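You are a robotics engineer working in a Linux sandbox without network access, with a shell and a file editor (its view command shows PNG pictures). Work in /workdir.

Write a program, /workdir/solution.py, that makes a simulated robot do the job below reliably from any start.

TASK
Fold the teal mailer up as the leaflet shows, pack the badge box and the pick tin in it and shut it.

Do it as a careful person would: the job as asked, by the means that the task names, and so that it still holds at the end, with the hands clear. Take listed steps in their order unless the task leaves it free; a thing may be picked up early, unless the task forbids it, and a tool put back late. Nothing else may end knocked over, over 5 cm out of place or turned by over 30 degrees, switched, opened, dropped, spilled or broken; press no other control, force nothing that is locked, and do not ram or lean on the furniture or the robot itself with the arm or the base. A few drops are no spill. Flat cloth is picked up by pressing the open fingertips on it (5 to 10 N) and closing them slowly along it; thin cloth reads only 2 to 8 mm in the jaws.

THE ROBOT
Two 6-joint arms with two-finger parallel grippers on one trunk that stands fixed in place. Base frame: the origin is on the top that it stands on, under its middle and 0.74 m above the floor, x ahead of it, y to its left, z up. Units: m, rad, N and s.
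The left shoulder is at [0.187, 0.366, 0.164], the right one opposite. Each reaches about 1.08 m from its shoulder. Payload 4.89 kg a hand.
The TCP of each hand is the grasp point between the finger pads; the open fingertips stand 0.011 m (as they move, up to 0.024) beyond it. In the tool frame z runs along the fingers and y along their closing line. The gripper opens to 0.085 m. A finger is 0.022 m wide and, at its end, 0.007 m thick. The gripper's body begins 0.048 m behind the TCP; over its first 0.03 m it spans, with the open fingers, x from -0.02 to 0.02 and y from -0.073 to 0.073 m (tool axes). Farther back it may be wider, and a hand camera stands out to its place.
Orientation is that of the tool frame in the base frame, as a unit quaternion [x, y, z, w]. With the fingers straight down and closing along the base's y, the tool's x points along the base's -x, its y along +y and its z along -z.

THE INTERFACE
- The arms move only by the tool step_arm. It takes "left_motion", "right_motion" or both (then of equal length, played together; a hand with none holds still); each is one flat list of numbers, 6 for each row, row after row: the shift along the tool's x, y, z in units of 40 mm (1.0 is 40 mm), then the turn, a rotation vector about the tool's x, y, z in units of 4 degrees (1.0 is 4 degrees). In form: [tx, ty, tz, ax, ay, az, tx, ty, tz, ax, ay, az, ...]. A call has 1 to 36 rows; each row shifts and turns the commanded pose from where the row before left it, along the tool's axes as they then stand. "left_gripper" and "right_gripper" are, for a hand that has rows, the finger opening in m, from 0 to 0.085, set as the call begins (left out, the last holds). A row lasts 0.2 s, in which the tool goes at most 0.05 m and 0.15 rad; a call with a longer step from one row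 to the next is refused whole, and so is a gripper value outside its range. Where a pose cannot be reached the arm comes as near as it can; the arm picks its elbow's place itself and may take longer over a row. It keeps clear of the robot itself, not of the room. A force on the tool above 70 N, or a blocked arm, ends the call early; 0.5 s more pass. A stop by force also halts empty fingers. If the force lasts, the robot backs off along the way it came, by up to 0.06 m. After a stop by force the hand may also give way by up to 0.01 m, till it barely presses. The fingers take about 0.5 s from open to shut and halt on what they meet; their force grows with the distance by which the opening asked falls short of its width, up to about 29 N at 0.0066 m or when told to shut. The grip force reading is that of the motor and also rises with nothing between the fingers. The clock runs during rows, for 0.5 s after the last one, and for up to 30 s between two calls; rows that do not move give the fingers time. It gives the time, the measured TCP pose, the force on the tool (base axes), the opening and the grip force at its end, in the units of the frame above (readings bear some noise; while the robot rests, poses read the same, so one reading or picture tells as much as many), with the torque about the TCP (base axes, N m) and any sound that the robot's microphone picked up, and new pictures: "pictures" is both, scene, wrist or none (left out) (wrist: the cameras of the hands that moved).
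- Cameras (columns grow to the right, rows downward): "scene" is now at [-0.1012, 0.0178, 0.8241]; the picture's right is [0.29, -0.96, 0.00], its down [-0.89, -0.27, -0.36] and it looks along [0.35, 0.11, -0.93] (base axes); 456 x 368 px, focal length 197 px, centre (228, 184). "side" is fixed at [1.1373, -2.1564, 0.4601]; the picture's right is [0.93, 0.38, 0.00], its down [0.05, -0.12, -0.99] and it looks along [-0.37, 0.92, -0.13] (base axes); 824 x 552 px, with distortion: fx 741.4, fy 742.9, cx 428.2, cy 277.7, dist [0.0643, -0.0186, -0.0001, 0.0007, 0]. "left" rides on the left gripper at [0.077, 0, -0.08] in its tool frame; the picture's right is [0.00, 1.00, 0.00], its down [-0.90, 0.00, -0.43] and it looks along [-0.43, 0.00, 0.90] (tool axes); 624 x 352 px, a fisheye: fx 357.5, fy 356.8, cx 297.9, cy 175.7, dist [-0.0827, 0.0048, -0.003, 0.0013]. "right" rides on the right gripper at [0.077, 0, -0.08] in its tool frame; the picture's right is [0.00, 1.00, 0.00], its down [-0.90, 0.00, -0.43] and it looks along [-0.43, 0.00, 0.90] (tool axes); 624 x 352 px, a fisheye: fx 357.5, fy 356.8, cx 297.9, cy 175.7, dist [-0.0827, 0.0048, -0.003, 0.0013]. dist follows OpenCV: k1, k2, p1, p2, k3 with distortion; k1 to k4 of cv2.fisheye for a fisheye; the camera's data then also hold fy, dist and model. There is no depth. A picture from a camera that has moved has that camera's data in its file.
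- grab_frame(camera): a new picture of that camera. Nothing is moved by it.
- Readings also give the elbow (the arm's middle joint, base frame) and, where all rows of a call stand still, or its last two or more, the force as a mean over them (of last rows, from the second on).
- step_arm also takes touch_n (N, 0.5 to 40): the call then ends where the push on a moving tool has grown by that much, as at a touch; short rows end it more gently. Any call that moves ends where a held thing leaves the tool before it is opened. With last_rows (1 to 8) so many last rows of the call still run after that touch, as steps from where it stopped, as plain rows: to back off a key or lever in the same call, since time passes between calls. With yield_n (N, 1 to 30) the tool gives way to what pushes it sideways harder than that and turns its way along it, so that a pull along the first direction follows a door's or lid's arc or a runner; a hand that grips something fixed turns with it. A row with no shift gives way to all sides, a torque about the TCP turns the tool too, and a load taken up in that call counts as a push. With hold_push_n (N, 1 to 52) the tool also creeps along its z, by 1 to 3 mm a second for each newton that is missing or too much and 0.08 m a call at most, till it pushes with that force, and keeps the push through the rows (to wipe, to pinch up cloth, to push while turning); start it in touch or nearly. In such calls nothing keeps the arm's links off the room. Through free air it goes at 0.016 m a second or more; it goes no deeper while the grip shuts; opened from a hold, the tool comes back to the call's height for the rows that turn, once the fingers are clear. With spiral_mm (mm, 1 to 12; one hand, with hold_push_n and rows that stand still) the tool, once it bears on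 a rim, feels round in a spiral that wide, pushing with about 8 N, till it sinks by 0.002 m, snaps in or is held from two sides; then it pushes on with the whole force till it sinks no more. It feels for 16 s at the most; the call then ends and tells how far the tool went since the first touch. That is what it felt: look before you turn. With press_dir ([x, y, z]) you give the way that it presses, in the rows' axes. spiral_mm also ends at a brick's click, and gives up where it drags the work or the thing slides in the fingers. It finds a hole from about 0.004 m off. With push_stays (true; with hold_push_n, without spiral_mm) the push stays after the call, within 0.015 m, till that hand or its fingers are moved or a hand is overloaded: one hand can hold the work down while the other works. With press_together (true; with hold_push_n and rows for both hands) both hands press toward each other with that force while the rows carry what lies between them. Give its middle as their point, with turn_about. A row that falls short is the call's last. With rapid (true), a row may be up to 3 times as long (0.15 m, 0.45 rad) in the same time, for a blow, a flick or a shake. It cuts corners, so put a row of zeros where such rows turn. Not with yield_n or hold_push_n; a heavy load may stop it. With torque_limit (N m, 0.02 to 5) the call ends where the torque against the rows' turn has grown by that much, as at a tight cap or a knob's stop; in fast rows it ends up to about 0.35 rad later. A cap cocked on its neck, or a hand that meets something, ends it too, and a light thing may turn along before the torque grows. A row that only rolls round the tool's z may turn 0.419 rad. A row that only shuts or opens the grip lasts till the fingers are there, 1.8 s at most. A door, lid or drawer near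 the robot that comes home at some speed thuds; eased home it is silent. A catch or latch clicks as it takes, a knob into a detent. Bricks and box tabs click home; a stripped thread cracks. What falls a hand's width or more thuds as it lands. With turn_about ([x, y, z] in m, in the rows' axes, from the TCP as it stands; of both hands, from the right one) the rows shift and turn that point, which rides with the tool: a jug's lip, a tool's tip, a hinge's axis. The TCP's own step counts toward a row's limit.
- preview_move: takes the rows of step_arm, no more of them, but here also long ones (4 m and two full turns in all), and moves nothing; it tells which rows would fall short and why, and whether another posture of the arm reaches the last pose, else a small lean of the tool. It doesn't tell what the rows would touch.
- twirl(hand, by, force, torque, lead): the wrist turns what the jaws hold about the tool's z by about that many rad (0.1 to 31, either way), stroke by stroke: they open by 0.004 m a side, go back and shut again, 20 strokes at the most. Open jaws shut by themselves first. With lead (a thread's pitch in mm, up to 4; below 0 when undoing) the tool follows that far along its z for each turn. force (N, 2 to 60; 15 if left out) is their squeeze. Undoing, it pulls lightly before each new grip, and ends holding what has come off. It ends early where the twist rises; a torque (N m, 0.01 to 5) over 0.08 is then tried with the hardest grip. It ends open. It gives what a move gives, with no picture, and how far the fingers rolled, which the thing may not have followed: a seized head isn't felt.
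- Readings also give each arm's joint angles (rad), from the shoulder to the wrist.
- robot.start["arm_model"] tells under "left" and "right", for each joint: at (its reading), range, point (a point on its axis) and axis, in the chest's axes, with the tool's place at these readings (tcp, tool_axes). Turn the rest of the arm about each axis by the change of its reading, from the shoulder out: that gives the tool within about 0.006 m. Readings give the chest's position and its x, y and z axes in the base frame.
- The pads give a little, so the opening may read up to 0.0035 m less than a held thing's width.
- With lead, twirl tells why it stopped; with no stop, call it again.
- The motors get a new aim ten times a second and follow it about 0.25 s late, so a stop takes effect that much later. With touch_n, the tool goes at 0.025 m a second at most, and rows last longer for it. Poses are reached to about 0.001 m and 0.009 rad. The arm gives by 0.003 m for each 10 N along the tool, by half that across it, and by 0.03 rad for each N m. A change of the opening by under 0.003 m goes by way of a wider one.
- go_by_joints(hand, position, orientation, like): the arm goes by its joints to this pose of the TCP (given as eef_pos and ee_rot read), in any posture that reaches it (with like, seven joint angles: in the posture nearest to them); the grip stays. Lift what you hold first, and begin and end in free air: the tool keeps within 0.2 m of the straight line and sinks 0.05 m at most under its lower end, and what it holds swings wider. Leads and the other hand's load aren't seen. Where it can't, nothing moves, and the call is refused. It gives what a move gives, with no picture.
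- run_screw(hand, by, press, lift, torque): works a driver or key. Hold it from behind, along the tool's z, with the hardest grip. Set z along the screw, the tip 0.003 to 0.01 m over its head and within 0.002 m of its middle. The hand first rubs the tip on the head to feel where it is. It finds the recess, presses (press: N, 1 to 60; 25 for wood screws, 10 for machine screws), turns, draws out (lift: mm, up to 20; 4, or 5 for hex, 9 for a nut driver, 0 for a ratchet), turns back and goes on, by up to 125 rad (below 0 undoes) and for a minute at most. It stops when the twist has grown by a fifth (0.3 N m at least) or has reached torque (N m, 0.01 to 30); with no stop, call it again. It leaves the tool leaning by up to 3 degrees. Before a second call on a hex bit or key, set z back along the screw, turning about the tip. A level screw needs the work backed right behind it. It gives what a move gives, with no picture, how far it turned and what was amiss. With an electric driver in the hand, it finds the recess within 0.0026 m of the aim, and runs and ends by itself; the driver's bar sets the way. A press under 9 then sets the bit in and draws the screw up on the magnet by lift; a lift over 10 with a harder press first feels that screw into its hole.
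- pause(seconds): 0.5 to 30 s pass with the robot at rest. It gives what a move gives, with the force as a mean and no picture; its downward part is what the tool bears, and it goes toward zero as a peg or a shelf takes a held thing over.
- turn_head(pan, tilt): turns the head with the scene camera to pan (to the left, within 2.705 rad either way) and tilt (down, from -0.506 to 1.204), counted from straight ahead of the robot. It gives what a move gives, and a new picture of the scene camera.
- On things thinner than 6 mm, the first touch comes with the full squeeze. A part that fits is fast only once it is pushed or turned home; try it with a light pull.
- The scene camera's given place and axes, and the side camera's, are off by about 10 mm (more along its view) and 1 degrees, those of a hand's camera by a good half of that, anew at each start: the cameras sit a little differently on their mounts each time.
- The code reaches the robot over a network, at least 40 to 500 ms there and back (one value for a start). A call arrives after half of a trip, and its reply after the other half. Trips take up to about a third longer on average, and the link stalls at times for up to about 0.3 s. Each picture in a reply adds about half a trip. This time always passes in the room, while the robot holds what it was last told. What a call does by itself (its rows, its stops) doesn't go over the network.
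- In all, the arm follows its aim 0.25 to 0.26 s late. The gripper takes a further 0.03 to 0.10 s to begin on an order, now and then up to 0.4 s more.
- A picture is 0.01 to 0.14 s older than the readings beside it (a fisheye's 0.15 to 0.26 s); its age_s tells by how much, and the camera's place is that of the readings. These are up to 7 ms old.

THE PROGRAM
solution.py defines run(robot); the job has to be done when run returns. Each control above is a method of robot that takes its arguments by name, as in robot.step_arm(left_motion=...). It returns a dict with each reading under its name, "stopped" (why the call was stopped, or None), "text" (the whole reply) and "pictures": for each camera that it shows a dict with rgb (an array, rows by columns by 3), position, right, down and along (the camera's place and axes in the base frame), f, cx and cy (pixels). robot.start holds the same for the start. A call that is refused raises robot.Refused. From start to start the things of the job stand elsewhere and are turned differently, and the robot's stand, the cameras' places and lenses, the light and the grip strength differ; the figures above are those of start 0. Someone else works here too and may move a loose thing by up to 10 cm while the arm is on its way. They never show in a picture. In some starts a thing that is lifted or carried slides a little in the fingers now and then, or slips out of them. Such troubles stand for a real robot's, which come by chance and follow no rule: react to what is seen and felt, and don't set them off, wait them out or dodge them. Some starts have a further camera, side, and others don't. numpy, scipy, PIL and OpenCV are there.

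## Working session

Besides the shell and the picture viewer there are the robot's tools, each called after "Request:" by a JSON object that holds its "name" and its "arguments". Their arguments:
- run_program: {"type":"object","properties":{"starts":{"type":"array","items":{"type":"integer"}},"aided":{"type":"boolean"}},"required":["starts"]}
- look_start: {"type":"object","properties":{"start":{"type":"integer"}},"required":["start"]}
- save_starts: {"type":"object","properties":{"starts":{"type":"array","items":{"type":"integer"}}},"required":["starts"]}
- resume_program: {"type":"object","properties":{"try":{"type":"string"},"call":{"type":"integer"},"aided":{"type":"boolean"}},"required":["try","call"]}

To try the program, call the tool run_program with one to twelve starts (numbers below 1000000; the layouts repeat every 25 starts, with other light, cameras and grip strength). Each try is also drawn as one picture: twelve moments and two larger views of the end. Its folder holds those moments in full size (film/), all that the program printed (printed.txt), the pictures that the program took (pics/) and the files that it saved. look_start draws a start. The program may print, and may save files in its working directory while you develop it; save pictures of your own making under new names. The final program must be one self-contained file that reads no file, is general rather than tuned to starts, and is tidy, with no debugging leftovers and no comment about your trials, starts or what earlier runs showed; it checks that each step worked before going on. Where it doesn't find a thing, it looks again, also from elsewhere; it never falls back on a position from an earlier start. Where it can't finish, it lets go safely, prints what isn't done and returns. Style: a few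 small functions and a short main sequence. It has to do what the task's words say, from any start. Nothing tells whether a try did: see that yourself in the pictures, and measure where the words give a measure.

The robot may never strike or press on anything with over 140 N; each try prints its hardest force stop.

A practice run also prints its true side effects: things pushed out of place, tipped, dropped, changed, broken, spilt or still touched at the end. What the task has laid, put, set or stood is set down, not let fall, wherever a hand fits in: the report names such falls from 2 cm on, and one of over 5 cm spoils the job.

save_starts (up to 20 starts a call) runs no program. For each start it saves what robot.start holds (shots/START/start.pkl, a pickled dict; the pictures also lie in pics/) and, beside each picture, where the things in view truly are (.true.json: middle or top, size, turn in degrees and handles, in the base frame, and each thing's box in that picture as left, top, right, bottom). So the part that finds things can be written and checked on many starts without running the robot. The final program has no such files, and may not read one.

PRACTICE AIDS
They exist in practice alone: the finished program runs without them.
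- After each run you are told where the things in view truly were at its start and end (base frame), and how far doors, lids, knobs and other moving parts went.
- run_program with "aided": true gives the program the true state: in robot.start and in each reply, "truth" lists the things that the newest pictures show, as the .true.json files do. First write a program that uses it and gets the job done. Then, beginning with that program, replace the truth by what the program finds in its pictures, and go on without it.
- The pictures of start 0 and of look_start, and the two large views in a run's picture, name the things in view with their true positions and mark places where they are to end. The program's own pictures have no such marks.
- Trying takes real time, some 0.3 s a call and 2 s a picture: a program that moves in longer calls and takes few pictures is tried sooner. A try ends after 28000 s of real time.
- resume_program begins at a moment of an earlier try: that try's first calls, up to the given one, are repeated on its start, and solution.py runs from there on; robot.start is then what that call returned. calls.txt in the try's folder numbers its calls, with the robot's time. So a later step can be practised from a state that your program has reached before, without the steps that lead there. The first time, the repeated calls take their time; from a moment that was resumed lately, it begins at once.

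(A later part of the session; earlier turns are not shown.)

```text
truly, at the end (base frame, m): teal mailer middle [0.212, -0.097, 0.002], turned 6.0 degrees; badge box middle [0.173, 0.27, 0.009], turned -43.0 degrees; teal mailer inside top [0.212, -0.093, 0.003], turned 6.0 degrees; pick tin middle [0.253, -0.602, 0.008], turned -99.0 degrees; teal mailer tuck flap middle [0.204, -0.009, 0.184], turned to 10.2 degrees (shut 90.0, open 0.0); teal mailer lid middle [0.205, -0.02, 0.109], turned to 1.0 degrees (shut 90.0, open 0.0); teal mailer right lid wing middle [0.298, -0.011, 0.109], turned to 0.4 degrees (shut 90.0, open 0.0); teal mailer left lid wing middle [0.112, -0.03, 0.109], turned to 0.7 degrees (shut 90.0, open 0.0); teal mailer front wall middle [0.218, -0.156, 0.03], turned to 76.9 degrees (shut 90.0, open 0.0); teal mailer right front ear middle [0.296, -0.125, 0.034], turned to 88.3 degrees (shut 90.0, open 0.0); teal mailer right back ear middle [0.292, -0.052, 0.034], turned to 81.4 degrees (shut 90.0, open 0.0); teal mailer back wall middle [0.206, -0.038, 0.03], turned to 76.8 degrees (shut 90.0, open 0.0); teal mailer left front ear middle [0.116, -0.169, 0.028], turned to -10.5 degrees (shut 90.0, open 0.0); teal mailer left back ear middle [0.104, -0.044, 0.028], turned to -11.8 degrees (shut 90.0, open 0.0); teal mailer right outer wall middle [0.325, -0.086, 0.002], turned to 0.1 degrees (shut 90.0, open 0.0); teal mailer left outer wall middle [0.1, -0.108, 0.002], turned to 0.2 degrees (shut 90.0, open 0.0)
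truly, parts that move: teal mailer tuck flap turns from 90 (shut) to 0 (open) degrees: -0 at the start, -0.1 to 94.6 on the way, 10.2 at the end; teal mailer left lid wing turns from 90 (shut) to 0 (open) degrees: 0 at the start, 0 to 0.8 on the way, 0.7 at the end; teal mailer lid turns from 90 (shut) to 0 (open) degrees: -0 at the start, -0 to 5.2 on the way, 1 at the end; teal mailer right lid wing turns from 90 (shut) to 0 (open) degrees: 0 at the start, 0 to 0.5 on the way, 0.4 at the end; teal mailer left back ear turns from 90 (shut) to 0 (open) degrees: 0 at the start, -28.5 to 1.2 on the way, -11.8 at the end; teal mailer back wall turns from 90 (shut) to 0 (open) degrees: -0 at the start, -0.2 to 148.6 on the way, 76.8 at the end; teal mailer right back ear turns from 90 (shut) to 0 (open) degrees: 0 at the start, -28.5 to 153.9 on the way, 81.4 at the end; teal mailer right outer wall turns from 90 (shut) to 0 (open) degrees: -0 at the start, -0.5 to 1 on the way, 0.1 at the end
survey 10 (0.061 -0.148 -84) err(-1.6 3.1 -0.6) leaflet (0.555 -0.150 -96) badge(0.188 0.240 135) pick (0.249 -0.599 81) pan (-170 170) (-170 170) | cal 8 err(0.4 -0.4 -0.2) (99 95 96 98 99 99 99 98)
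54 slide r5 -> 98% () err(0.1 -1.2 -0.2) (0.168 -0.160 -17)
72 tuck l55 -> 99% (64) err(-0.4 -1.0 -0.2) tuck=46
111 slide l44 -> 98% () err(-0.0 -0.8 -0.1) (0.214 -0.102 7)
133 B l32 -> 96% (0) err(-0.2 -1.0 -0.1) B=87 tuck=11 eB+=-13 eB-=-13
167 F r32 [the right hand stopped: stopped in row 5 (right hand): the force on the tool passed its limit at 70 N (the rea] -> 98% (56) err(-0.2 -1.1 -0.2)
193 F r33 -> 91% (55) err(-0.1 -0.9 -0.2) eF--7/-10 F=86 eF+=-10 eF-=-7
234 eB+ l19 -> 92% (18) err(-0.2 -0.7 -0.2) eB+78/82 eB+=78
260 ? l14

Traceback (most recent call last):
  File "<string>", line 120, in dev_run
  File "job.py", line 317, in run
  File "<string>", line 110, in advance
  File "job.py", line 307, in advance
  File "job.py", line 281, in work
  File "job.py", line 111, in look
  File "job.py", line 52, in watch_from
  File "job.py", line 48, in watch
  File "job.py", line 26, in views
  File "<string>", line 53, in view
  File "job.py", line 22, in view
  File "<string>", line 34, in __init__
  File "eyes.py", line 22, in __init__
ValueError: cannot convert float NaN to integer

real 992 sim 657 calls 282

start 3117: the program ran to its end; ended at 1503 s after 713 calls; force stops 1, the hardest at 70 N; side effects: none; picture: runs/086_start3117/film.png
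truly, at the start (base frame, m): teal mailer middle [0.173, -0.079, 0.002], turned 118.0 degrees; badge box middle [0.2, -0.362, 0.009], turned 32.0 degrees; teal mailer inside top [0.17, -0.081, 0.003], turned 118.0 degrees; pick tin middle [0.116, 0.282, 0.008], turned -173.0 degrees
truly, at the end (base frame, m): teal mailer middle [0.187, -0.039, 0.002], turned 72.0 degrees; badge box middle [0.195, -0.038, 0.012], turned 72.0 degrees; teal mailer inside top [0.184, -0.038, 0.003], turned 72.0 degrees; pick tin middle [0.116, 0.282, 0.008], turned -173.0 degrees; teal mailer tuck flap middle [0.132, -0.022, 0.188], turned to 9.7 degrees (shut 90.0, open 0.0); teal mailer right lid wing middle [0.16, 0.068, 0.112], turned to -1.3 degrees (shut 90.0, open 0.0); teal mailer left lid wing middle [0.102, -0.11, 0.112], turned to -0.4 degrees (shut 90.0, open 0.0); teal mailer right wall top middle [0.212, 0.037, 0.06], turned to 92.5 degrees (shut 90.0, open 0.0); teal mailer left wall top middle [0.162, -0.116, 0.061], turned to 86.5 degrees (shut 90.0, open 0.0); teal mailer right front ear middle [0.242, 0.027, 0.031], turned to 89.4 degrees (shut 90.0, open 0.0); teal mailer left front ear middle [0.192, -0.125, 0.031], turned to 89.4 degrees (shut 90.0, open 0.0); teal mailer lid middle [0.131, -0.021, 0.111], turned to 1.4 degrees (shut 90.0, open 0.0); teal mailer right outer wall middle [0.213, 0.04, 0.031], turned to 89.5 degrees (shut 90.0, open 0.0); teal mailer right inner wall middle [0.211, 0.033, 0.031], turned to 86.8 degrees (shut 90.0, open 0.0); teal mailer left outer wall middle [0.161, -0.119, 0.031], turned to 89.5 degrees (shut 90.0, open 0.0); teal mailer left inner wall middle [0.164, -0.112, 0.032], turned to 92.8 degrees (shut 90.0, open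 0.0)
truly, parts that move: teal mailer front wall turns from 90 (shut) to 0 (open) degrees: 0 at the start, 0 to 149 on the way, 86 at the end; teal mailer left front ear turns from 90 (shut) to 0 (open) degrees: -0 at the start, -28.9 to 169 on the way, 89.4 at the end; teal mailer left outer wall turns from 90 (shut) to 0 (open) degrees: -0 at the start, -0.9 to 90.4 on the way, 89.5 at the end; teal mailer left wall top turns from 90 (shut) to 0 (open) degrees: 0 at the start, 0 to 97.4 on the way, 86.5 at the end; teal mailer right front ear turns from 90 (shut) to 0 (open) degrees: -0 at the start, -28.9 to 171.7 on the way, 89.4 at the end; teal mailer left inner wall turns from 90 (shut) to 0 (open) degrees: 0 at the start, 0 to 110 on the way, 92.8 at the end; teal mailer back wall turns from 90 (shut) to 0 (open) degrees: -0 at the start, -0.2 to 148.6 on the way, 86.1 at the end; teal mailer right outer wall turns from 90 (shut) to 0 (open) degrees: -0 at the start, -1.5 to 90.4 on the way, 89.5 at the end
3% (0) err(0.7 0.3 -0.3) tuck15/11 B=86 tuck=15 eB+=-15 eB-=-11
146 F r18 -> 95% (89) err(1.7 0.6 0.5) tuck15/11 eF--8/-12 F=86 eF+=-11 eF-=-8
186 eB- r13 [the right hand stopped: stopped in row 4 (left hand): the force on the tool passed its limit at 70 N (the read] -> 93% (21) err(1.4 0.1 0.7) tuck15/11 eF--9/-12 eB+-16/-11 eB-=68
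209 eB- r40 -> 88% (22) err(1.2 -0.5 0.4) tuck15/11 eF--7/-12 eB-80/84 eB-=80
231 slide l77 -> 94% () err(1.0 0.0 0.4) eB-80/83 (0.218 -0.005 52)
248 eB+ l34 -> 91% (22) err(0.8 -0.2 0.2) eF--9/-12 eB+=84
272 eF+ l21 -> 93% (9) err(0.2 0.3 0.1) eF--9/-12 -> 93% (22) err(-0.2 0.1 -0.0) eF+=89
300 eF- r16 -> 95% (6) err(-0.0 0.3 0.1) eF-85/89 -> 95% (12) err(0.1 0.3 0.0) eF-94/89 eF-=94
329 wall+ l16 -> 95% (96 2) err(-0.5 0.4 0.3) tuck16/12 eF-94/88 F=86 B=86 L+
392 slide l76 -> 91% () err(0.5 -0.1 0.1) eF-94/88 (0.222 0.005 99)
410 wall- r22 -> 95% (97 0) err(0.4 1.4 -0.2) F=85 B=86 L-
461 pack badge l (0.201 -0.362 32) to (0.210 -0.240 54) -> 95% () err(0.6 0.7 -0.2) packed 0 badge(-240 46 9 -44 0) pick (289 62 8 88 0)
492 pack badge l (0.215 -0.238 55) to box -> 96% () err(-0.0 0.5 -0.2) packed 1 badge(3 -6 12 0 0) pick (289 60 8 88 0)
527 pack pick  r (0.114 0.282 7) to (0.230 0.220 5) [the right hand stopped: fell short] -> 96% () err(-0.0 0.9 -0.1) packed 1 badge(3 -6 12 0 0) pick (289 59 8 88 0)
549 pack pick  r (0.114 0.282 6) to (0.230 0.240 36) [the right hand stopped: fell short] -> 96% () err(-0.3 0.9 -0.3) packed 1 badge(3 -6 12 0 0) pick (289 60 8 88 0)
571 slide l68 -> 95% () err(0.2 0.6 -0.4) (0.219 0.054 79)
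590 pack pick  r (0.114 0.282 6) to (0.140 -0.120 144) [the right hand stopped: fell short] -> 95% () err(0.2 0.7 -0.3) packed 1 badge(3 -7 12 1 0) pick (205 144 8 -72 0)
611 pack pick  r (0.114 0.282 7) to (0.090 -0.120 180) [the right hand stopped: fell short] -> 93% () err(0.1 0.0 -0.2) tuck13/10 packed 1 badge(3 -6 12 1 0) pick (205 144 8 -72 0)
632 slide l66 -> 96% () err(0.1 1.1 -0.4) (0.189 0.007 96)
651 pack pick  r (0.110 0.281 6) to (0.230 0.190 22) [the right hand stopped: fell short] -> 97% () err(-0.1 1.3 -0.3) packed 1 badge(5 -8 12 0 0) pick (281 46 8 -89 0)
673 pack pick  r (0.113 0.281 7) to (0.190 0.190 3) [the right hand stopped: fell short] -> 95% () err(0.0 1.1 -0.3) packed 1 badge(4 -8 12 0 0) pick (281 46 8 -89 0)
695 slide l71 -> 95% () err(-1.2 1.0 -0.7) tuck13/10 (0.186 -0.040 71)
713 ?
Not done: pack and what follows.
[the step 'pack' does not succeed]
real 2218 sim 1502 calls 713

start 3118: the program ran to its end; ended at 1530 s after 739 calls; force stops 0; side effects: none; picture: runs/086_start3118/film.png
truly, at the start (base frame, m): teal mailer middle [0.111, -0.192, 0.002], turned -118.0 degrees; badge box middle [0.196, 0.214, 0.009], turned 76.0 degrees; teal mailer inside top [0.115, -0.194, 0.003], turned -118.0 degrees; pick tin middle [0.258, -0.559, 0.008], turned 63.0 degrees; leaflet middle [0.563, -0.179, 0.133], turned -83.0 degrees; blue dish towel middle [0.586, 0.285, 0.019]; teal mailer left lid wing middle [0.299, -0.186, 0.002], turned to 0.0 degrees (shut 90.0, open 0.0); teal mailer left back ear middle [0.231, -0.139, 0.002], turned to 0.0 degrees (shut 90.0, open 0.0); teal mailer left inner wall middle [0.195, -0.035, 0.002], turned to 0.0 degrees (shut 90.0, open 0.0)
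truly, at the end (base frame, m): teal mailer middle [0.274, -0.137, 0.002], turned 110.0 degrees; badge box middle [0.279, -0.133, 0.012], turned -70.0 degrees; teal mailer inside top [0.27, -0.138, 0.003], turned 110.0 degrees; pick tin middle [0.28, -0.133, 0.028], turned -70.0 degrees; leaflet middle [0.576, -0.177, 0.133], turned -85.0 degrees; teal mailer left wall top middle [0.301, -0.212, 0.06], turned to 93.6 degrees (shut 90.0, open 0.0); teal mailer right wall top middle [0.246, -0.061, 0.06], turned to 92.9 degrees (shut 90.0, open 0.0); teal mailer left front ear middle [0.331, -0.201, 0.031], turned to 89.4 degrees (shut 90.0, open 0.0); teal mailer right front ear middle [0.276, -0.05, 0.031], turned to 89.4 degrees (shut 90.0, open 0.0); teal mailer left lid wing middle [0.296, -0.2, 0.037], turned to 102.1 degrees (shut 90.0, open 0.0); teal mailer left outer wall middle [0.303, -0.215, 0.031], turned to 89.5 degrees (shut 90.0, open 0.0); teal mailer left inner wall middle [0.3, -0.208, 0.031], turned to 85.7 degrees (shut 90.0, open 0.0); teal mailer right lid wing middle [0.249, -0.071, 0.037], turned to 95.9 degrees (shut 90.0, open 0.0); teal mailer lid middle [0.273, -0.137, 0.058], turned to 91.3 degrees (shut 90.0, open 0.0); teal mailer right outer wall middle [0.245, -0.058, 0.031], turned to 89.5 degrees (shut 90.0, open 0.0); teal mailer front wall middle [0.325, -0.118, 0.031], turned to 86.1 degrees (shut 90.0, open 0.0)
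truly, parts that move: teal mailer left lid wing turns from 90 (shut) to 0 (open) degrees: 0 at the start, 0 to 172 on the way, 102.1 at the end; teal mailer left back ear turns from 90 (shut) to 0 (open) degrees: 0 at the start, -28.7 to 156.2 on the way, 89.4 at the end; teal mailer left inner wall turns from 90 (shut) to 0 (open) degrees: 0 at the start, 0 to 109.5 on the way, 85.7 at the end; teal mailer lid turns from 90 (shut) to 0 (open) degrees: -0 at the start, -5.9 to 91.3 on the way, 91.3 at the end; teal mailer tuck flap turns from 90 (shut) to 0 (open) degrees: -0 at the start, -0 to 111.5 on the way, 88.2 at the end; teal mailer left wall top turns from 90 (shut) to 0 (open) degrees: 0 at the start, 0 to 98.6 on the way, 93.6 at the end; teal mailer left outer wall turns from 90 (shut) to 0 (open) degrees: -0 at the start, -0.9 to 90.4 on the way, 89.5 at the end; teal mailer back wall turns from 90 (shut) to 0 (open) degrees: -0 at the start, -0.1 to 148.7 on the way, 91.3 at the end
survey 10 (0.112 -0.192 -119) err(-0.7 1.0 -0.5) leaflet (0.570 -0.183 -84) badge(0.199 0.230 76) pick (0.258 -0.558 63) pan (-170 170) (-170 170) | cal 8 err(0.4 -0.4 -0.1) (98 99 94 97 96 99 98 98)
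56 slide l22 -> 98% () err(0.2 -0.2 -0.0) (0.201 -0.102 -168)
74 tuck r26 -> 99% (63) err(0.1 0.1 -0.0) tuck=50
109 B l30 -> 97% (0) err(0.6 -0.1 -0.1) B=86 tuck=13 eB+=-13 eB-=-14
141 F l40 -> 90% (44) err(0.6 0.1 -0.3) eF+-8/-11 F=86 eF+=-8 eF-=-9
178 eB- l18 -> 96% (21) err(0.9 0.5 -0.1) eB-=80
201 eF- l26 -> 95% (3) err(0.9 0.2 -0.3) eF-49/82 -> 94% (16) err(0.6 0.0 -0.1) eF-=81
227 slide l37 MOVED? err(8.9 2.7 -1.2) [the mailer has been moved] -> 94% () err(1.3 -0.4 -0.4) eF-78/82 (0.207 -0.102 -166)
240 slide l40 -> 97% () err(0.8 0.3 -0.3) eF-79/82 (0.304 -0.128 114)
257 eB+ l24 -> 94% (26) err(0.2 1.0 -0.0) eB+=88
278 eF+ l59 -> 95% (9) err(0.2 0.5 -0.3) -> 95% (22) err(-0.4 0.5 -0.2) eF+80/84 eF+=80
306 wall+ l7 -> 94% (10 15 27) err(1.1 0.9 0.2) i+63/53 t+50/55 eF-77/80 eF+80/84 -> 93% (21 32 52) err(0.6 0.8 0.1) i+64/53 t+48/55 eF-77/80 eF+80/84 F=85 B=87 eF+=70 eB+=87 o+=53 t+=48 i+=64
373 wall+ l6 -> 97% (99 2) err(0.8 0.7 0.1) tuck16/13 eF-76/80 F=86 B=87 L+
410 wall- r36 -> 94% (9 15 33) err(0.9 1.1 0.3) i-54/48 t-50/57 -> 93% (19 15 83) err(0.8 1.1 0.3) i-52/48 t-52/57 F=85 B=87 eF-=70 eB-=80 o-=51 t-=52 i-=52
465 wall- r36 -> 95% (26 16 0) err(0.9 1.8 0.2) t-82/70 eF-73/90 F=84 B=87 eF-=70 eB-=81 o-=89 t-=82 i-=67
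497 wall- r39 -> 98% (103 0) err(0.3 1.1 -0.2) F=85 B=86 L-
528 pack badge r (0.199 0.212 77) to box -> 97% () err(0.6 1.8 -0.2) packed 1 badge(1 -7 12 0 0) pick (-397 166 8 -44 0)
559 pack pick  r (0.259 -0.559 63) to (0.360 -0.600 1) -> 97% () err(0.5 1.7 -0.2) packed 1 badge(1 -7 12 0 0) pick (-464 83 8 74 0)
588 pack pick  r (0.357 -0.598 0) to box -> 96% () err(0.3 1.4 0.1) packed 2 badge(1 -8 12 1 0) pick (1 -8 28 -0 0)
619 w+ l43 -> 96% (31) err(0.7 1.1 -0.5) w+=96
641 w- r25 -> 95% (31) err(0.1 1.0 -0.3) w-=103
664 slide l115 -> 97% () err(0.5 1.4 -0.7) (0.272 -0.137 110)
681 bend r18 -> 88% (0) err(0.9 0.9 -0.1) tuck43/52 -> 89% (80) err(-0.2 1.2 -0.3) tuck49/52 tuck=49
713 shut r30 -> 97% (42 0) err(0.4 1.1 0.0) lid=91 tuck=85
The mailer is folded, packed and shut.
real 2380 sim 1530 calls 739

start 3119: the program ran to its end; ended at 1550 s after 737 calls; force stops 0; side effects: none; picture: runs/086_start3119/film.png
truly, at the start (base frame, m): teal mailer middle [0.465, -0.003, 0.002], turned 73.0 degrees; badge box middle [0.287, -0.214, 0.009], turned 129.0 degrees; teal mailer inside top [0.462, -0.002, 0.003], turned 73.0 degrees; pick tin middle [0.616, 0.456, 0.008], turned -43.0 degrees; teal mailer left front ear middle [0.512, -0.125, 0.002], turned to 0.0 degrees (shut 90.0, open 0.0); teal mailer front wall middle [0.544, -0.027, 0.002], turned to 0.0 degrees (shut 90.0, open 0.0); teal mailer right inner wall middle [0.518, 0.167, 0.002], turned to 0.0 degrees (shut 90.0, open 0.0); teal mailer right wall top middle [0.508, 0.136, 0.002], turned to 0.0 degrees (shut 90.0, open 0.0); teal mailer left outer wall middle [0.432, -0.111, 0.002], turned to -0.0 degrees (shut 90.0, open 0.0); teal mailer right back ear middle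 [0.419, 0.119, 0.002], turned to 0.0 degrees (shut 90.0, open 0.0); teal mailer left wall top middle [0.423, -0.143, 0.002], turned to 0.0 degrees (shut 90.0, open 0.0); teal mailer right outer wall middle [0.499, 0.105, 0.002], turned to -0.0 degrees (shut 90.0, open 0.0); leaflet middle [0.191, 0.251, 0.133], turned 61.0 degrees; teal mailer right front ear middle [0.573, 0.072, 0.002], turned to 0.0 degrees (shut 90.0, open 0.0); teal mailer left inner wall middle [0.413, -0.173, 0.002], turned to 0.0 degrees (shut 90.0, open 0.0); teal mailer right lid wing middle [0.337, 0.134, 0.002], turned to 0.0 degrees (shut 90.0, open 0.0)
truly, at the end (base frame, m): teal mailer middle [0.426, -0.04, 0.002], turned 96.0 degrees; badge box middle [0.434, -0.038, 0.012], turned 96.0 degrees; teal mailer inside top [0.422, -0.04, 0.003], turned 96.0 degrees; pick tin middle [0.437, -0.043, 0.028], turned -85.0 degrees; teal mailer left wall top middle [0.435, -0.119, 0.06], turned to 93.7 degrees (shut 90.0, open 0.0); teal mailer right wall top middle [0.418, 0.04, 0.06], turned to 93.2 degrees (shut 90.0, open 0.0); teal mailer left front ear middle [0.466, -0.116, 0.031], turned to 89.4 degrees (shut 90.0, open 0.0); teal mailer right front ear middle [0.449, 0.043, 0.031], turned to 89.4 degrees (shut 90.0, open 0.0); teal mailer left lid wing middle [0.433, -0.11, 0.037], turned to 92.5 degrees (shut 90.0, open 0.0); teal mailer left outer wall middle [0.435, -0.123, 0.031], turned to 89.5 degrees (shut 90.0, open 0.0); teal mailer right lid wing middle [0.418, 0.031, 0.037], turned to 92.0 degrees (shut 90.0, open 0.0); teal mailer left inner wall middle [0.434, -0.116, 0.031], turned to 85.6 degrees (shut 90.0, open 0.0); teal mailer right outer wall middle [0.417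, 0.043, 0.031], turned to 89.5 degrees (shut 90.0, open 0.0); teal mailer lid middle [0.426, -0.04, 0.058], turned to 91.3 degrees (shut 90.0, open 0.0); teal mailer right inner wall middle [0.418, 0.036, 0.031], turned to 86.1 degrees (shut 90.0, open 0.0); teal mailer front wall middle [0.48, -0.034, 0.031], turned to 86.0 degrees (shut 90.0, open 0.0)
truly, parts that move: teal mailer left front ear turns from 90 (shut) to 0 (open) degrees: 0 at the start, -27.8 to 164.2 on the way, 89.4 at the end; teal mailer front wall turns from 90 (shut) to 0 (open) degrees: 0 at the start, 0 to 148.6 on the way, 86 at the end; teal mailer right inner wall turns from 90 (shut) to 0 (open) degrees: 0 at the start, 0 to 107.9 on the way, 86.1 at the end; teal mailer right wall top turns from 90 (shut) to 0 (open) degrees: 0 at the start, -0.3 to 94.2 on the way, 93.2 at the end; teal mailer left outer wall turns from 90 (shut) to 0 (open) degrees: -0 at the start, -0.4 to 90.4 on the way, 89.5 at the end; teal mailer right back ear turns from 90 (shut) to 0 (open) degrees: 0 at the start, -28.2 to 153.6 on the way, 89.5 at the end; teal mailer left wall top turns from 90 (shut) to 0 (open) degrees: 0 at the start, -0.2 to 94.9 on the way, 93.7 at the end; teal mailer right outer wall turns from 90 (shut) to 0 (open) degrees: -0 at the start, -1.3 to 90.4 on the way, 89.5 at the end
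survey 10 (0.468 0.013 73) err(16.5 2.4 -0.4) leaflet (0.200 0.252 64) badge(0.273 -0.211 127) pick (0.620 0.434 139) pan (-10 170) (-170 170) | cal 8 err(-0.3 -0.7 -0.4) (98 98 97 92 99 97 98 98)
54 slide l22 -> 97% () err(-0.4 -0.7 -0.2) (0.476 -0.039 84)
72 tuck r22 -> 98% (64) err(-0.8 -0.7 -0.1) tuck=43
108 B r24 -> 96% (0) err(0.1 -1.0 -0.2) B=86 tuck=12 eB+=-13 eB-=-14
142 F r27 -> 96% (90) err(0.9 -0.0 -0.2) F=86 eF+=-10 eF-=-9
181 eB+ l10 -> 91% (14) err(0.4 -0.7 0.1) eB+=79
205 eF+ l20 -> 96% (16) err(0.4 -0.3 -0.1) eF+83/87 eF+=83
228 eB- r21 -> 92% (22) err(0.4 -0.8 -0.0) tuck14/10 eB-=79
250 eF- r40 -> 90% (9) err(0.5 -1.3 -0.3) eF+83/86 eB-79/82 -> 92% (20) err(0.4 -0.8 -0.3) eF-90/87 eF-=90
278 wall- r16 -> 94% (93 3) err(0.1 0.1 -0.3) eF+83/86 F=85 B=84 L-
337 slide l50 -> 96% () err(-0.4 0.2 -0.4) eF+82/86 (0.424 -0.050 98)
353 wall+ l16 -> 97% (102 0) err(-0.2 0.2 -0.2) F=85 B=85 L+
404 pack badge r (0.288 -0.214 129) to box -> 96% () err(-0.4 0.7 -0.5) packed 1 badge(1 -8 12 -1 0) pick (477 -258 8 39 0)
434 slide l77 -> 95% () err(-0.3 0.1 -0.3) (0.396 -0.064 90)
452 pack pick  r (0.617 0.444 141) to (0.540 0.320 153) -> 84% () err(0.2 0.2 -0.4) tuck13/36 packed 1 badge(1 -8 12 0 0) pick (389 -133 8 -25 0)
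488 pack pick  l (0.540 0.316 63) to box -> 84% () err(-0.1 0.4 -0.2) tuck13/33 packed 2 badge(1 -8 12 0 0) pick (-2 -10 28 0 0)
528 w+ l74 [the left hand stopped: stopped in row 14 (left hand): the force on the tool changed by as much as was asked; t] -> 89% (7) err(0.2 0.6 -0.6) w+109/41 -> 96% (72) err(-0.1 0.7 -0.7) w+=39
555 w+ l67 -> 95% (36) err(0.2 0.5 -0.3) w+=91
578 w- r63 [the right hand stopped: stopped in row 14 (right hand): the force on the tool changed by as much as was asked;] -> 96% (33) err(-0.4 0.3 -0.1) w-=44
601 w- r64 [the right hand stopped: stopped in row 13 (right hand): the force on the tool changed by as much as was asked;] -> 97% (28) err(-0.3 0.4 -0.2) w-=50
624 slide l76 -> 95% () err(-0.4 0.5 -0.3) (0.425 -0.041 97)
641 w- r60 [the right hand stopped: stopped in row 12 (right hand): the force on the tool changed by as much as was asked;] -> 94% (27) err(-0.4 0.8 -0.2) w-=52
662 w- r61 -> 96% (37) err(-0.2 0.1 -0.3) w-=92
685 bend r46 -> 94% (79) err(-0.2 0.8 -0.2) tuck=56
711 shut r27 -> 97% (42 0) err(-0.2 0.1 -0.3) lid88/91 lid=88 tuck=91
The mailer is folded, packed and shut.
real 2287 sim 1549 calls 737

start 3120: the program ran to its end; ended at 1430 s after 644 calls; force stops 1, the hardest at 70 N; side effects: none; picture: runs/086_start3120/film.png
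truly, at the start (base frame, m): teal mailer middle [0.369, -0.093, 0.002], turned 24.0 degrees; badge box middle [0.153, -0.244, 0.009], turned -86.0 degrees; teal mailer inside top [0.368, -0.089, 0.003], turned 24.0 degrees; pick tin middle [0.486, 0.129, 0.008], turned 45.0 degrees; teal mailer right inner wall middle [0.531, -0.019, 0.002], turned to 0.0 degrees (shut 90.0, open 0.0); teal mailer right back ear middle [0.43, 0.023, 0.002], turned to 0.0 degrees (shut 90.0, open 0.0); teal mailer right wall top middle [0.502, -0.032, 0.002], turned to 0.0 degrees (shut 90.0, open 0.0); teal mailer right lid wing middle [0.387, 0.094, 0.002], turned to 0.0 degrees (shut 90.0, open 0.0); teal mailer right outer wall middle [0.472, -0.046, 0.002], turned to -0.0 degrees (shut 90.0, open 0.0); teal mailer right front ear middle [0.496, -0.124, 0.002], turned to -0.0 degrees (shut 90.0, open 0.0); teal mailer back wall middle [0.335, -0.018, 0.002], turned to -0.0 degrees (shut 90.0, open 0.0); teal mailer lid middle [0.302, 0.055, 0.002], turned to -0.0 degrees (shut 90.0, open 0.0); teal mailer front wall middle [0.403, -0.167, 0.002], turned to 0.0 degrees (shut 90.0, open 0.0); teal mailer tuck flap middle [0.27, 0.125, 0.002], turned to -0.0 degrees (shut 90.0, open 0.0); teal mailer left front ear middle [0.309, -0.209, 0.002], turned to -0.0 degrees (shut 90.0, open 0.0); leaflet middle [0.182, 0.252, 0.133], turned 52.0 degrees
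truly, at the end (base frame, m): teal mailer middle [0.416, -0.079, 0.002], turned -26.0 degrees; badge box middle [0.412, -0.088, 0.012], turned 154.0 degrees; teal mailer inside top [0.417, -0.076, 0.003], turned -26.0 degrees; pick tin middle [0.413, -0.085, 0.028], turned -26.0 degrees; teal mailer right wall top middle [0.488, -0.114, 0.06], turned to 92.9 degrees (shut 90.0, open 0.0); teal mailer right front ear middle [0.474, -0.143, 0.031], turned to 89.4 degrees (shut 90.0, open 0.0); teal mailer left wall top middle [0.344, -0.044, 0.06], turned to 93.3 degrees (shut 90.0, open 0.0); teal mailer right lid wing middle [0.477, -0.108, 0.037], turned to 100.4 degrees (shut 90.0, open 0.0); teal mailer right outer wall middle [0.491, -0.116, 0.031], turned to 89.5 degrees (shut 90.0, open 0.0); teal mailer lid middle [0.416, -0.079, 0.058], turned to 91.6 degrees (shut 90.0, open 0.0); teal mailer right inner wall middle [0.484, -0.113, 0.031], turned to 86.4 degrees (shut 90.0, open 0.0); teal mailer front wall middle [0.392, -0.129, 0.031], turned to 85.2 degrees (shut 90.0, open 0.0); teal mailer tuck flap middle [0.394, -0.124, 0.03], turned to 87.8 degrees (shut 90.0, open 0.0); teal mailer left front ear middle [0.33, -0.073, 0.031], turned to 89.4 degrees (shut 90.0, open 0.0); teal mailer left lid wing middle [0.354, -0.048, 0.037], turned to 96.6 degrees (shut 90.0, open 0.0); teal mailer left outer wall middle [0.341, -0.043, 0.031], turned to 89.5 degrees (shut 90.0, open 0.0)
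truly, parts that move: teal mailer right inner wall turns from 90 (shut) to 0 (open) degrees: 0 at the start, 0 to 108 on the way, 86.4 at the end; teal mailer right back ear turns from 90 (shut) to 0 (open) degrees: 0 at the start, -27.9 to 154.2 on the way, 89.4 at the end; teal mailer right wall top turns from 90 (shut) to 0 (open) degrees: 0 at the start, -0.1 to 94.1 on the way, 92.9 at the end; teal mailer right lid wing turns from 90 (shut) to 0 (open) degrees: 0 at the start, -1.5 to 169.9 on the way, 100.4 at the end; teal mailer right outer wall turns from 90 (shut) to 0 (open) degrees: -0 at the start, -1.4 to 90.4 on the way, 89.5 at the end; teal mailer right front ear turns from 90 (shut) to 0 (open) degrees: -0 at the start, -27.8 to 169.3 on the way, 89.4 at the end; teal mailer back wall turns from 90 (shut) to 0 (open) degrees: -0 at the start, -0.2 to 148.4 on the way, 91 at the end; teal mailer lid turns from 90 (shut) to 0 (open) degrees: -0 at the start, -7 to 91.6 on the way, 91.6 at the end
survey 10 (0.368 -0.089 24) err(0.1 4.1 0.2) leaflet (0.183 0.250 53) badge(0.156 -0.251 90) pick (0.487 0.109 45) pan (0 170) (-170 170) | cal 8 err(-0.4 -0.5 -0.0) (98 98 98 96 98 98 98 98)
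56 tuck r5 -> 99% (64) err(-1.5 -0.4 -0.2) tuck=45
89 B l24 -> 97% (0) err(0.2 -0.5 -0.3) B=86 tuck=13 eB+=-13 eB-=-12
122 F r16 -> 89% (45) err(0.5 0.2 -0.3) F=85 eF+=-10 eF-=-9
159 eB+ r5 -> 90% (7) err(-0.2 -0.2 -0.4) -> 92% (25) err(-0.4 -0.2 -0.4) eB+=81
187 eF+ l3 -> 94% (7) err(0.4 0.2 -0.3) eF+86/89 -> 94% (20) err(0.0 0.2 -0.3) eF+86/89 eF+=86
217 slide l39 -> 95% () err(0.5 -0.1 -0.3) eF+85/89 (0.423 -0.072 -15)
233 eB- r10 [the right hand stopped: stopped in row 17 (left hand): the force on the tool passed its limit at 70 N (the rea] -> 94% (7) err(0.5 -0.6 -0.2) -> 93% (18) err(0.5 -0.8 -0.1) eB-=59
259 slide l26 -> 95% () err(0.6 0.1 -0.2) eF+85/88 (0.451 -0.054 8)
276 eB- r17 -> 89% (8) err(0.5 -0.8 -0.3) -> 91% (24) err(0.3 -0.7 -0.3) eB-=81
303 eF- l22 -> 92% (4) err(0.7 -0.3 -0.3) -> 92% (13) err(0.4 -0.5 -0.3) eF-=88
330 slide l24 -> 95% () err(0.5 -0.2 -0.0) (0.416 -0.079 -25)
347 wall+ r14 -> 94% (95 3) err(0.5 0.4 -0.2) F=84 B=84 L+
407 wall- r5 -> 94% (98 0) err(1.0 -0.2 0.0) F=85 B=85 L-
457 pack badge l (0.152 -0.243 93) to box [the left hand stopped: stopped in row 1 (left hand): the force on the tool changed by as much as was asked; th] -> 93% () err(0.8 -0.3 -0.1) packed 0 badge(-115 -220 9 -67 0) pick (-23 217 8 70 0)
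479 pack badge l (0.218 -0.228 87) to box -> 93% () err(0.5 0.1 0.1) packed 1 badge(0 -9 12 -0 0) pick (-23 218 8 70 0)
509 pack pick  l (0.487 0.127 45) to box -> 94% () err(0.5 0.1 0.1) packed 2 badge(0 -10 12 -0 0) pick (-0 -6 28 -0 0)
547 w+ r53 -> 90% (30) err(0.5 -0.3 -0.0) w+=99
569 w- l48 -> 89% (32) err(0.8 -0.4 -0.2) w-=96
592 bend r30 -> 77% (41) err(0.8 -0.7 -0.5) tuck=49
618 shut r11 -> 96% (43 0) err(0.7 -0.3 -0.2) lid=91 tuck=88
The mailer is folded, packed and shut.
real 2086 sim 1430 calls 644

start 3124: the program ran to its end; ended at 1345 s after 640 calls; force stops 0; side effects: none; picture: runs/086_start3124/film.png
truly, at the start (base frame, m): teal mailer middle [0.194, 0.071, 0.002], turned 125.0 degrees; badge box middle [0.15, -0.263, 0.009], turned -165.0 degrees; teal mailer inside top [0.191, 0.069, 0.003], turned 125.0 degrees; pick tin middle [0.283, 0.316, 0.008], turned -57.0 degrees; teal mailer left inner wall middle [0.297, -0.075, 0.002], turned to 0.0 degrees (shut 90.0, open 0.0); teal mailer left front ear middle [0.32, 0.033, 0.002], turned to -0.0 degrees (shut 90.0, open 0.0); teal mailer left wall top middle [0.278, -0.048, 0.002], turned to 0.0 degrees (shut 90.0, open 0.0); teal mailer left outer wall middle [0.259, -0.021, 0.002], turned to -0.0 degrees (shut 90.0, open 0.0); teal mailer front wall middle [0.261, 0.118, 0.002], turned to 0.0 degrees (shut 90.0, open 0.0); teal mailer left back ear middle [0.188, -0.059, 0.002], turned to 0.0 degrees (shut 90.0, open 0.0)
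truly, at the end (base frame, m): teal mailer middle [0.272, 0.036, 0.002], turned 89.0 degrees; badge box middle [0.279, 0.037, 0.012], turned -91.0 degrees; teal mailer inside top [0.268, 0.036, 0.003], turned 89.0 degrees; pick tin middle [0.279, 0.037, 0.028], turned -91.0 degrees; teal mailer left wall top middle [0.271, -0.045, 0.06], turned to 93.3 degrees (shut 90.0, open 0.0); teal mailer right wall top middle [0.273, 0.116, 0.06], turned to 93.9 degrees (shut 90.0, open 0.0); teal mailer left front ear middle [0.303, -0.045, 0.031], turned to 89.4 degrees (shut 90.0, open 0.0); teal mailer right front ear middle [0.305, 0.115, 0.031], turned to 89.4 degrees (shut 90.0, open 0.0); teal mailer left lid wing middle [0.27, -0.034, 0.037], turned to 96.3 degrees (shut 90.0, open 0.0); teal mailer right lid wing middle [0.272, 0.105, 0.037], turned to 97.8 degrees (shut 90.0, open 0.0); teal mailer left outer wall middle [0.271, -0.048, 0.031], turned to 89.5 degrees (shut 90.0, open 0.0); teal mailer right outer wall middle [0.273, 0.119, 0.031], turned to 89.5 degrees (shut 90.0, open 0.0); teal mailer left inner wall middle [0.271, -0.041, 0.031], turned to 86.0 degrees (shut 90.0, open 0.0); teal mailer right inner wall middle [0.273, 0.112, 0.031], turned to 85.4 degrees (shut 90.0, open 0.0); teal mailer lid middle [0.272, 0.036, 0.058], turned to 91.3 degrees (shut 90.0, open 0.0); teal mailer front wall middle [0.327, 0.035, 0.031], turned to 85.7 degrees (shut 90.0, open 0.0)
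truly, parts that move: teal mailer left inner wall turns from 90 (shut) to 0 (open) degrees: 0 at the start, 0 to 109.3 on the way, 86 at the end; teal mailer left front ear turns from 90 (shut) to 0 (open) degrees: -0 at the start, -28 to 163.6 on the way, 89.4 at the end; teal mailer left wall top turns from 90 (shut) to 0 (open) degrees: 0 at the start, 0 to 94.6 on the way, 93.3 at the end; teal mailer left outer wall turns from 90 (shut) to 0 (open) degrees: -0 at the start, -0.3 to 90.3 on the way, 89.5 at the end; teal mailer front wall turns from 90 (shut) to 0 (open) degrees: 0 at the start, 0 to 148.8 on the way, 85.7 at the end; teal mailer left back ear turns from 90 (shut) to 0 (open) degrees: 0 at the start, -29.4 to 152 on the way, 89.4 at the end; teal mailer right front ear turns from 90 (shut) to 0 (open) degrees: -0 at the start, -28 to 161.3 on the way, 89.4 at the end; teal mailer right outer wall turns from 90 (shut) to 0 (open) degrees: -0 at the start, -0.6 to 90.4 on the way, 89.5 at the end
survey 10 (0.202 0.083 125) err(5.7 -13.7 0.4) leaflet (-0.300 0.060 77) badge(0.136 -0.268 14) pick (0.268 0.314 124) pan (-170 170) (-170 170) | cal 8 err(-0.4 -0.8 0.4) (96 97 96 95 96 96 98 98)
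54 slide l60 -> 97% () err(-0.5 0.0 0.0) (0.210 0.115 177)
74 tuck r24 -> 98% (64) err(-0.3 -0.1 -0.1) tuck=48
111 B r23 -> 95% (0) err(-1.1 -0.4 0.0) B=87 tuck=11 eB+=-14 eB-=-14
143 F l16 -> 95% (83) err(-1.5 0.2 -0.1) F=85 eF+=-9 eF-=-9
180 eB- r25 -> 83% (12) err(-0.6 0.0 -0.1) eB-=78
206 eF- r14 -> 86% (3) err(-0.8 -0.2 -0.1) eF-34/86 eB-76/80 -> 87% (1) err(-0.7 -0.0 -0.1) eF-76/86 eB-77/80 -> 87% (15) err(-0.6 0.0 -0.1) eF-80/86 eF-=80
238 slide l33 -> 94% () err(-0.1 -0.5 0.2) tuck14/11 eF-81/86 (0.249 0.029 57)
255 eB+ l22 -> 87% (22) err(-0.8 -0.5 0.1) tuck15/11 eB+=79
278 eF+ l21 -> 91% (8) err(-0.3 -0.8 0.1) tuck15/11 eF+81/85 -> 92% (20) err(-0.4 -1.0 0.1) eF+80/85 eF+=80
306 wall+ l16 -> 92% (9 15 27) err(-0.6 -0.0 0.4) eF+80/85 eB+79/82 -> 91% (17 32 52) err(-0.2 -0.0 0.3) i+49/46 eF+80/85 eB+79/82 F=85 B=85 eF+=70 eB+=79 o+=51 t+=54 i+=49
369 wall+ l16 -> 95% (94 2) err(-0.5 0.0 0.4) tuck15/12 eF-82/86 F=84 B=85 L+
402 slide l82 -> 92% () err(-0.5 0.3 0.6) eF-81/86 (0.273 0.033 90)
419 wall- r21 -> 90% (79 0) err(-0.4 1.1 0.0) F=82 B=85 L-
469 pack badge l (0.152 -0.264 16) to box -> 91% () err(-0.3 1.1 0.2) packed 1 badge(1 -8 12 -0 0) pick (282 -11 8 33 0)
503 pack pick  r (0.282 0.317 124) to box -> 92% () err(-0.2 1.0 0.2) packed 2 badge(1 -8 12 -0 0) pick (2 -7 28 -0 0)
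544 w+ l49 -> 88% (13) err(0.0 0.7 0.2) F82/86 w+=97
567 w- r70 -> 86% (32) err(-0.2 1.0 0.0) F82/86 w-=95
589 bend r51 -> 82% (65) err(0.6 0.8 0.2) tuck56/59 tuck=56
614 shut r29 -> 91% (42 0) err(-0.3 1.5 -0.0) lid85/91 F82/86 B94/91 lid=85 tuck=91
The mailer is folded, packed and shut.
real 2157 sim 1344 calls 640
```

```bash
cd /workdir; L(){ sed -n "/=== call $2$/,/=== call/p" runs/086_start$1/log.txt | cut -c1-230 | grep -v "^  fit"; }; echo 3105; L 3105 382; echo 3111; L 3111 260; L 3111 167; echo 3117; L 3117 527; L 3117 590;  echo 3109; L 3109 531; echo 3120; L 3120 457
```

```text
3105
=== call 382
badge l (0.172 -0.261 168) to box
  390 - l (0 0 103) g72 F(-0 1 0)   
  392 - l (0 -0 35) g72 F(-1 1 -1)   
  393 - l! (-0 3 16) g72 F(-0 0 2)   
[the left hand stopped: stopped in row 1 (left hand): the force on the tool changed by as much as was asked; th]
-> 97% () err(-1.0 0.8 0.3)
packed 0 badge(-475 22 9 90 0) pick (236 151 8 39 0)
  now (0.327 0.125 70) F=85 B=86 tuck=14 L+ L- t=830 cpu=2
=== call 410
3111
=== call 260
l14
  plan 0 ('(-50 -15 6)', '(-0.7 0.7 -0.1)', '(-0.21 0.00)')
  272 - r (-49 -13 10) g0 F(-1 0 -0)   
  273 - r (-49 -15 3) g0 F(-3 -2 41)   
  274 0 l (91 -96 19) g0 F(-0 0 -0)  H44/27 
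  275 1 l (46 -34 20) g0 F(0 1 0) F=77 eF+=166 H45/27 
  276 2 l (110 -19 88) g0 F(-1 0 0) eF+=88 H45/27 
    text: right hand out of reach, approached as far as the arm can: row 29 (row 29: joint 3 at its end (1 is at the shoulder); short by 0.021 m and 0.07 rad)
  now (0.213 -0.097 6) F=71 B=76 tuck=11 eF+=86 eB+=78 eF-=-9 eB-=-13 t=657 cpu=5
=== call 167
r32
  plan 0 ('(120 20 10)', '(0.6 0.7 -0.4)', '(0.54 -0.00)')
  176 - l (120 19 13) g0 F(0 0 -0)   
  177 - l (120 21 6) g0 F(-4 -3 42)   
  179 0 r (66 -128 3) g0 F(-0 -0 -0)  H42/27 
  181 1 r (66 -128 0) g0 F(-0 1 1)  H43/27 
  182 2 r (67 -127 -0) g0 F(-1 -1 2)  H42/27 
  183 3 r! (67 -127 -0) g0 F(-0 1 3)  H43/27 
    stopped: stopped in row 5 (right hand): the force on the tool passed its limit at 70 N (the readings are from after the stop); the commanded pose is now the me
  184 4 r! (66 -120 -0) g0 F(0 1 1)  H6/28 M(1 3 0 0)
[the right hand stopped: stopped in row 5 (right hand): the force on the tool passed its limit at 70 N (the rea]
-> 98% (56) err(-0.2 -1.1 -0.2)
  now (0.214 -0.101 7) B=86 tuck=11 eB+=-13 eB-=-13 t=440 cpu=2
=== call 193
3117
=== call 527
pick  r (0.114 0.282 7) to (0.230 0.220 5)
  535 - r (-0 -2 105) g68 F(-0 0 1)   
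    text: right hand out of reach, approached as far as the arm can: row 2 (row 2: the arm would meet the robot's body; short by 0.005 m and 0.0 rad)
  536 - r (1 -0 62) g68 F(0 -0 0)   
[the right hand stopped: fell short]
-> 96% () err(-0.0 0.9 -0.1)
packed 1 badge(3 -6 12 0 0) pick (289 59 8 88 0)
  now (0.219 0.006 99) F=85 B=85 tuck=8 L+ L- t=1076 cpu=1
=== call 549
=== call 590
pick  r (0.114 0.282 6) to (0.140 -0.120 144)
  597 - r (-0 -0 106) g68 F(-1 1 1)   
    text: right hand out of reach, approached as far as the arm can: row 2 (row 2: the arm would meet the robot's body; short by 0.01 m and 0.0 rad)
  598 - r (-0 0 70) g68 F(-0 -0 -1)   
[the right hand stopped: fell short]
-> 95% () err(0.2 0.7 -0.3)
packed 1 badge(3 -7 12 1 0) pick (205 144 8 -72 0)
  now (0.219 0.054 79) F=85 B=85 tuck=12 L+ L- t=1236 cpu=1
=== call 611
3109
=== call 531
pick  l (0.184 0.345 78) to (0.140 0.210 10)
  549 - l (-1 0 105) g69 F(-0 0 0)   
    text: left hand out of reach, approached as far as the arm can: row 2 (row 2: the arm would meet the robot's body; short by 0.021 m and 0.0 rad)
  550 - l (0 -1 78) g69 F(-1 1 0)   
[the left hand stopped: fell short]
-> 96% () err(-1.1 1.0 -0.2)
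packed 1 badge(3 -9 12 0 0) pick (389 -21 8 -22 0)
  now (0.225 -0.036 100) F=85 B=85 tuck=12 L+ L- t=1180 cpu=2
=== call 563
3120
=== call 457
badge l (0.152 -0.243 93) to box
  464 - l (-1 1 105) g72 F(0 1 0) F=85  
  466 - l (1 -0 35) g72 F(-0 0 0)   
  467 - l! (-0 0 17) g72 F(-0 1 2)   
[the left hand stopped: stopped in row 1 (left hand): the force on the tool changed by as much as was asked; th]
-> 93% () err(0.8 -0.3 -0.1)
packed 0 badge(-115 -220 9 -67 0) pick (-23 217 8 70 0)
  now (0.416 -0.078 -25) F=85 B=85 tuck=15 L+ L- t=1093 cpu=1
=== call 479
```

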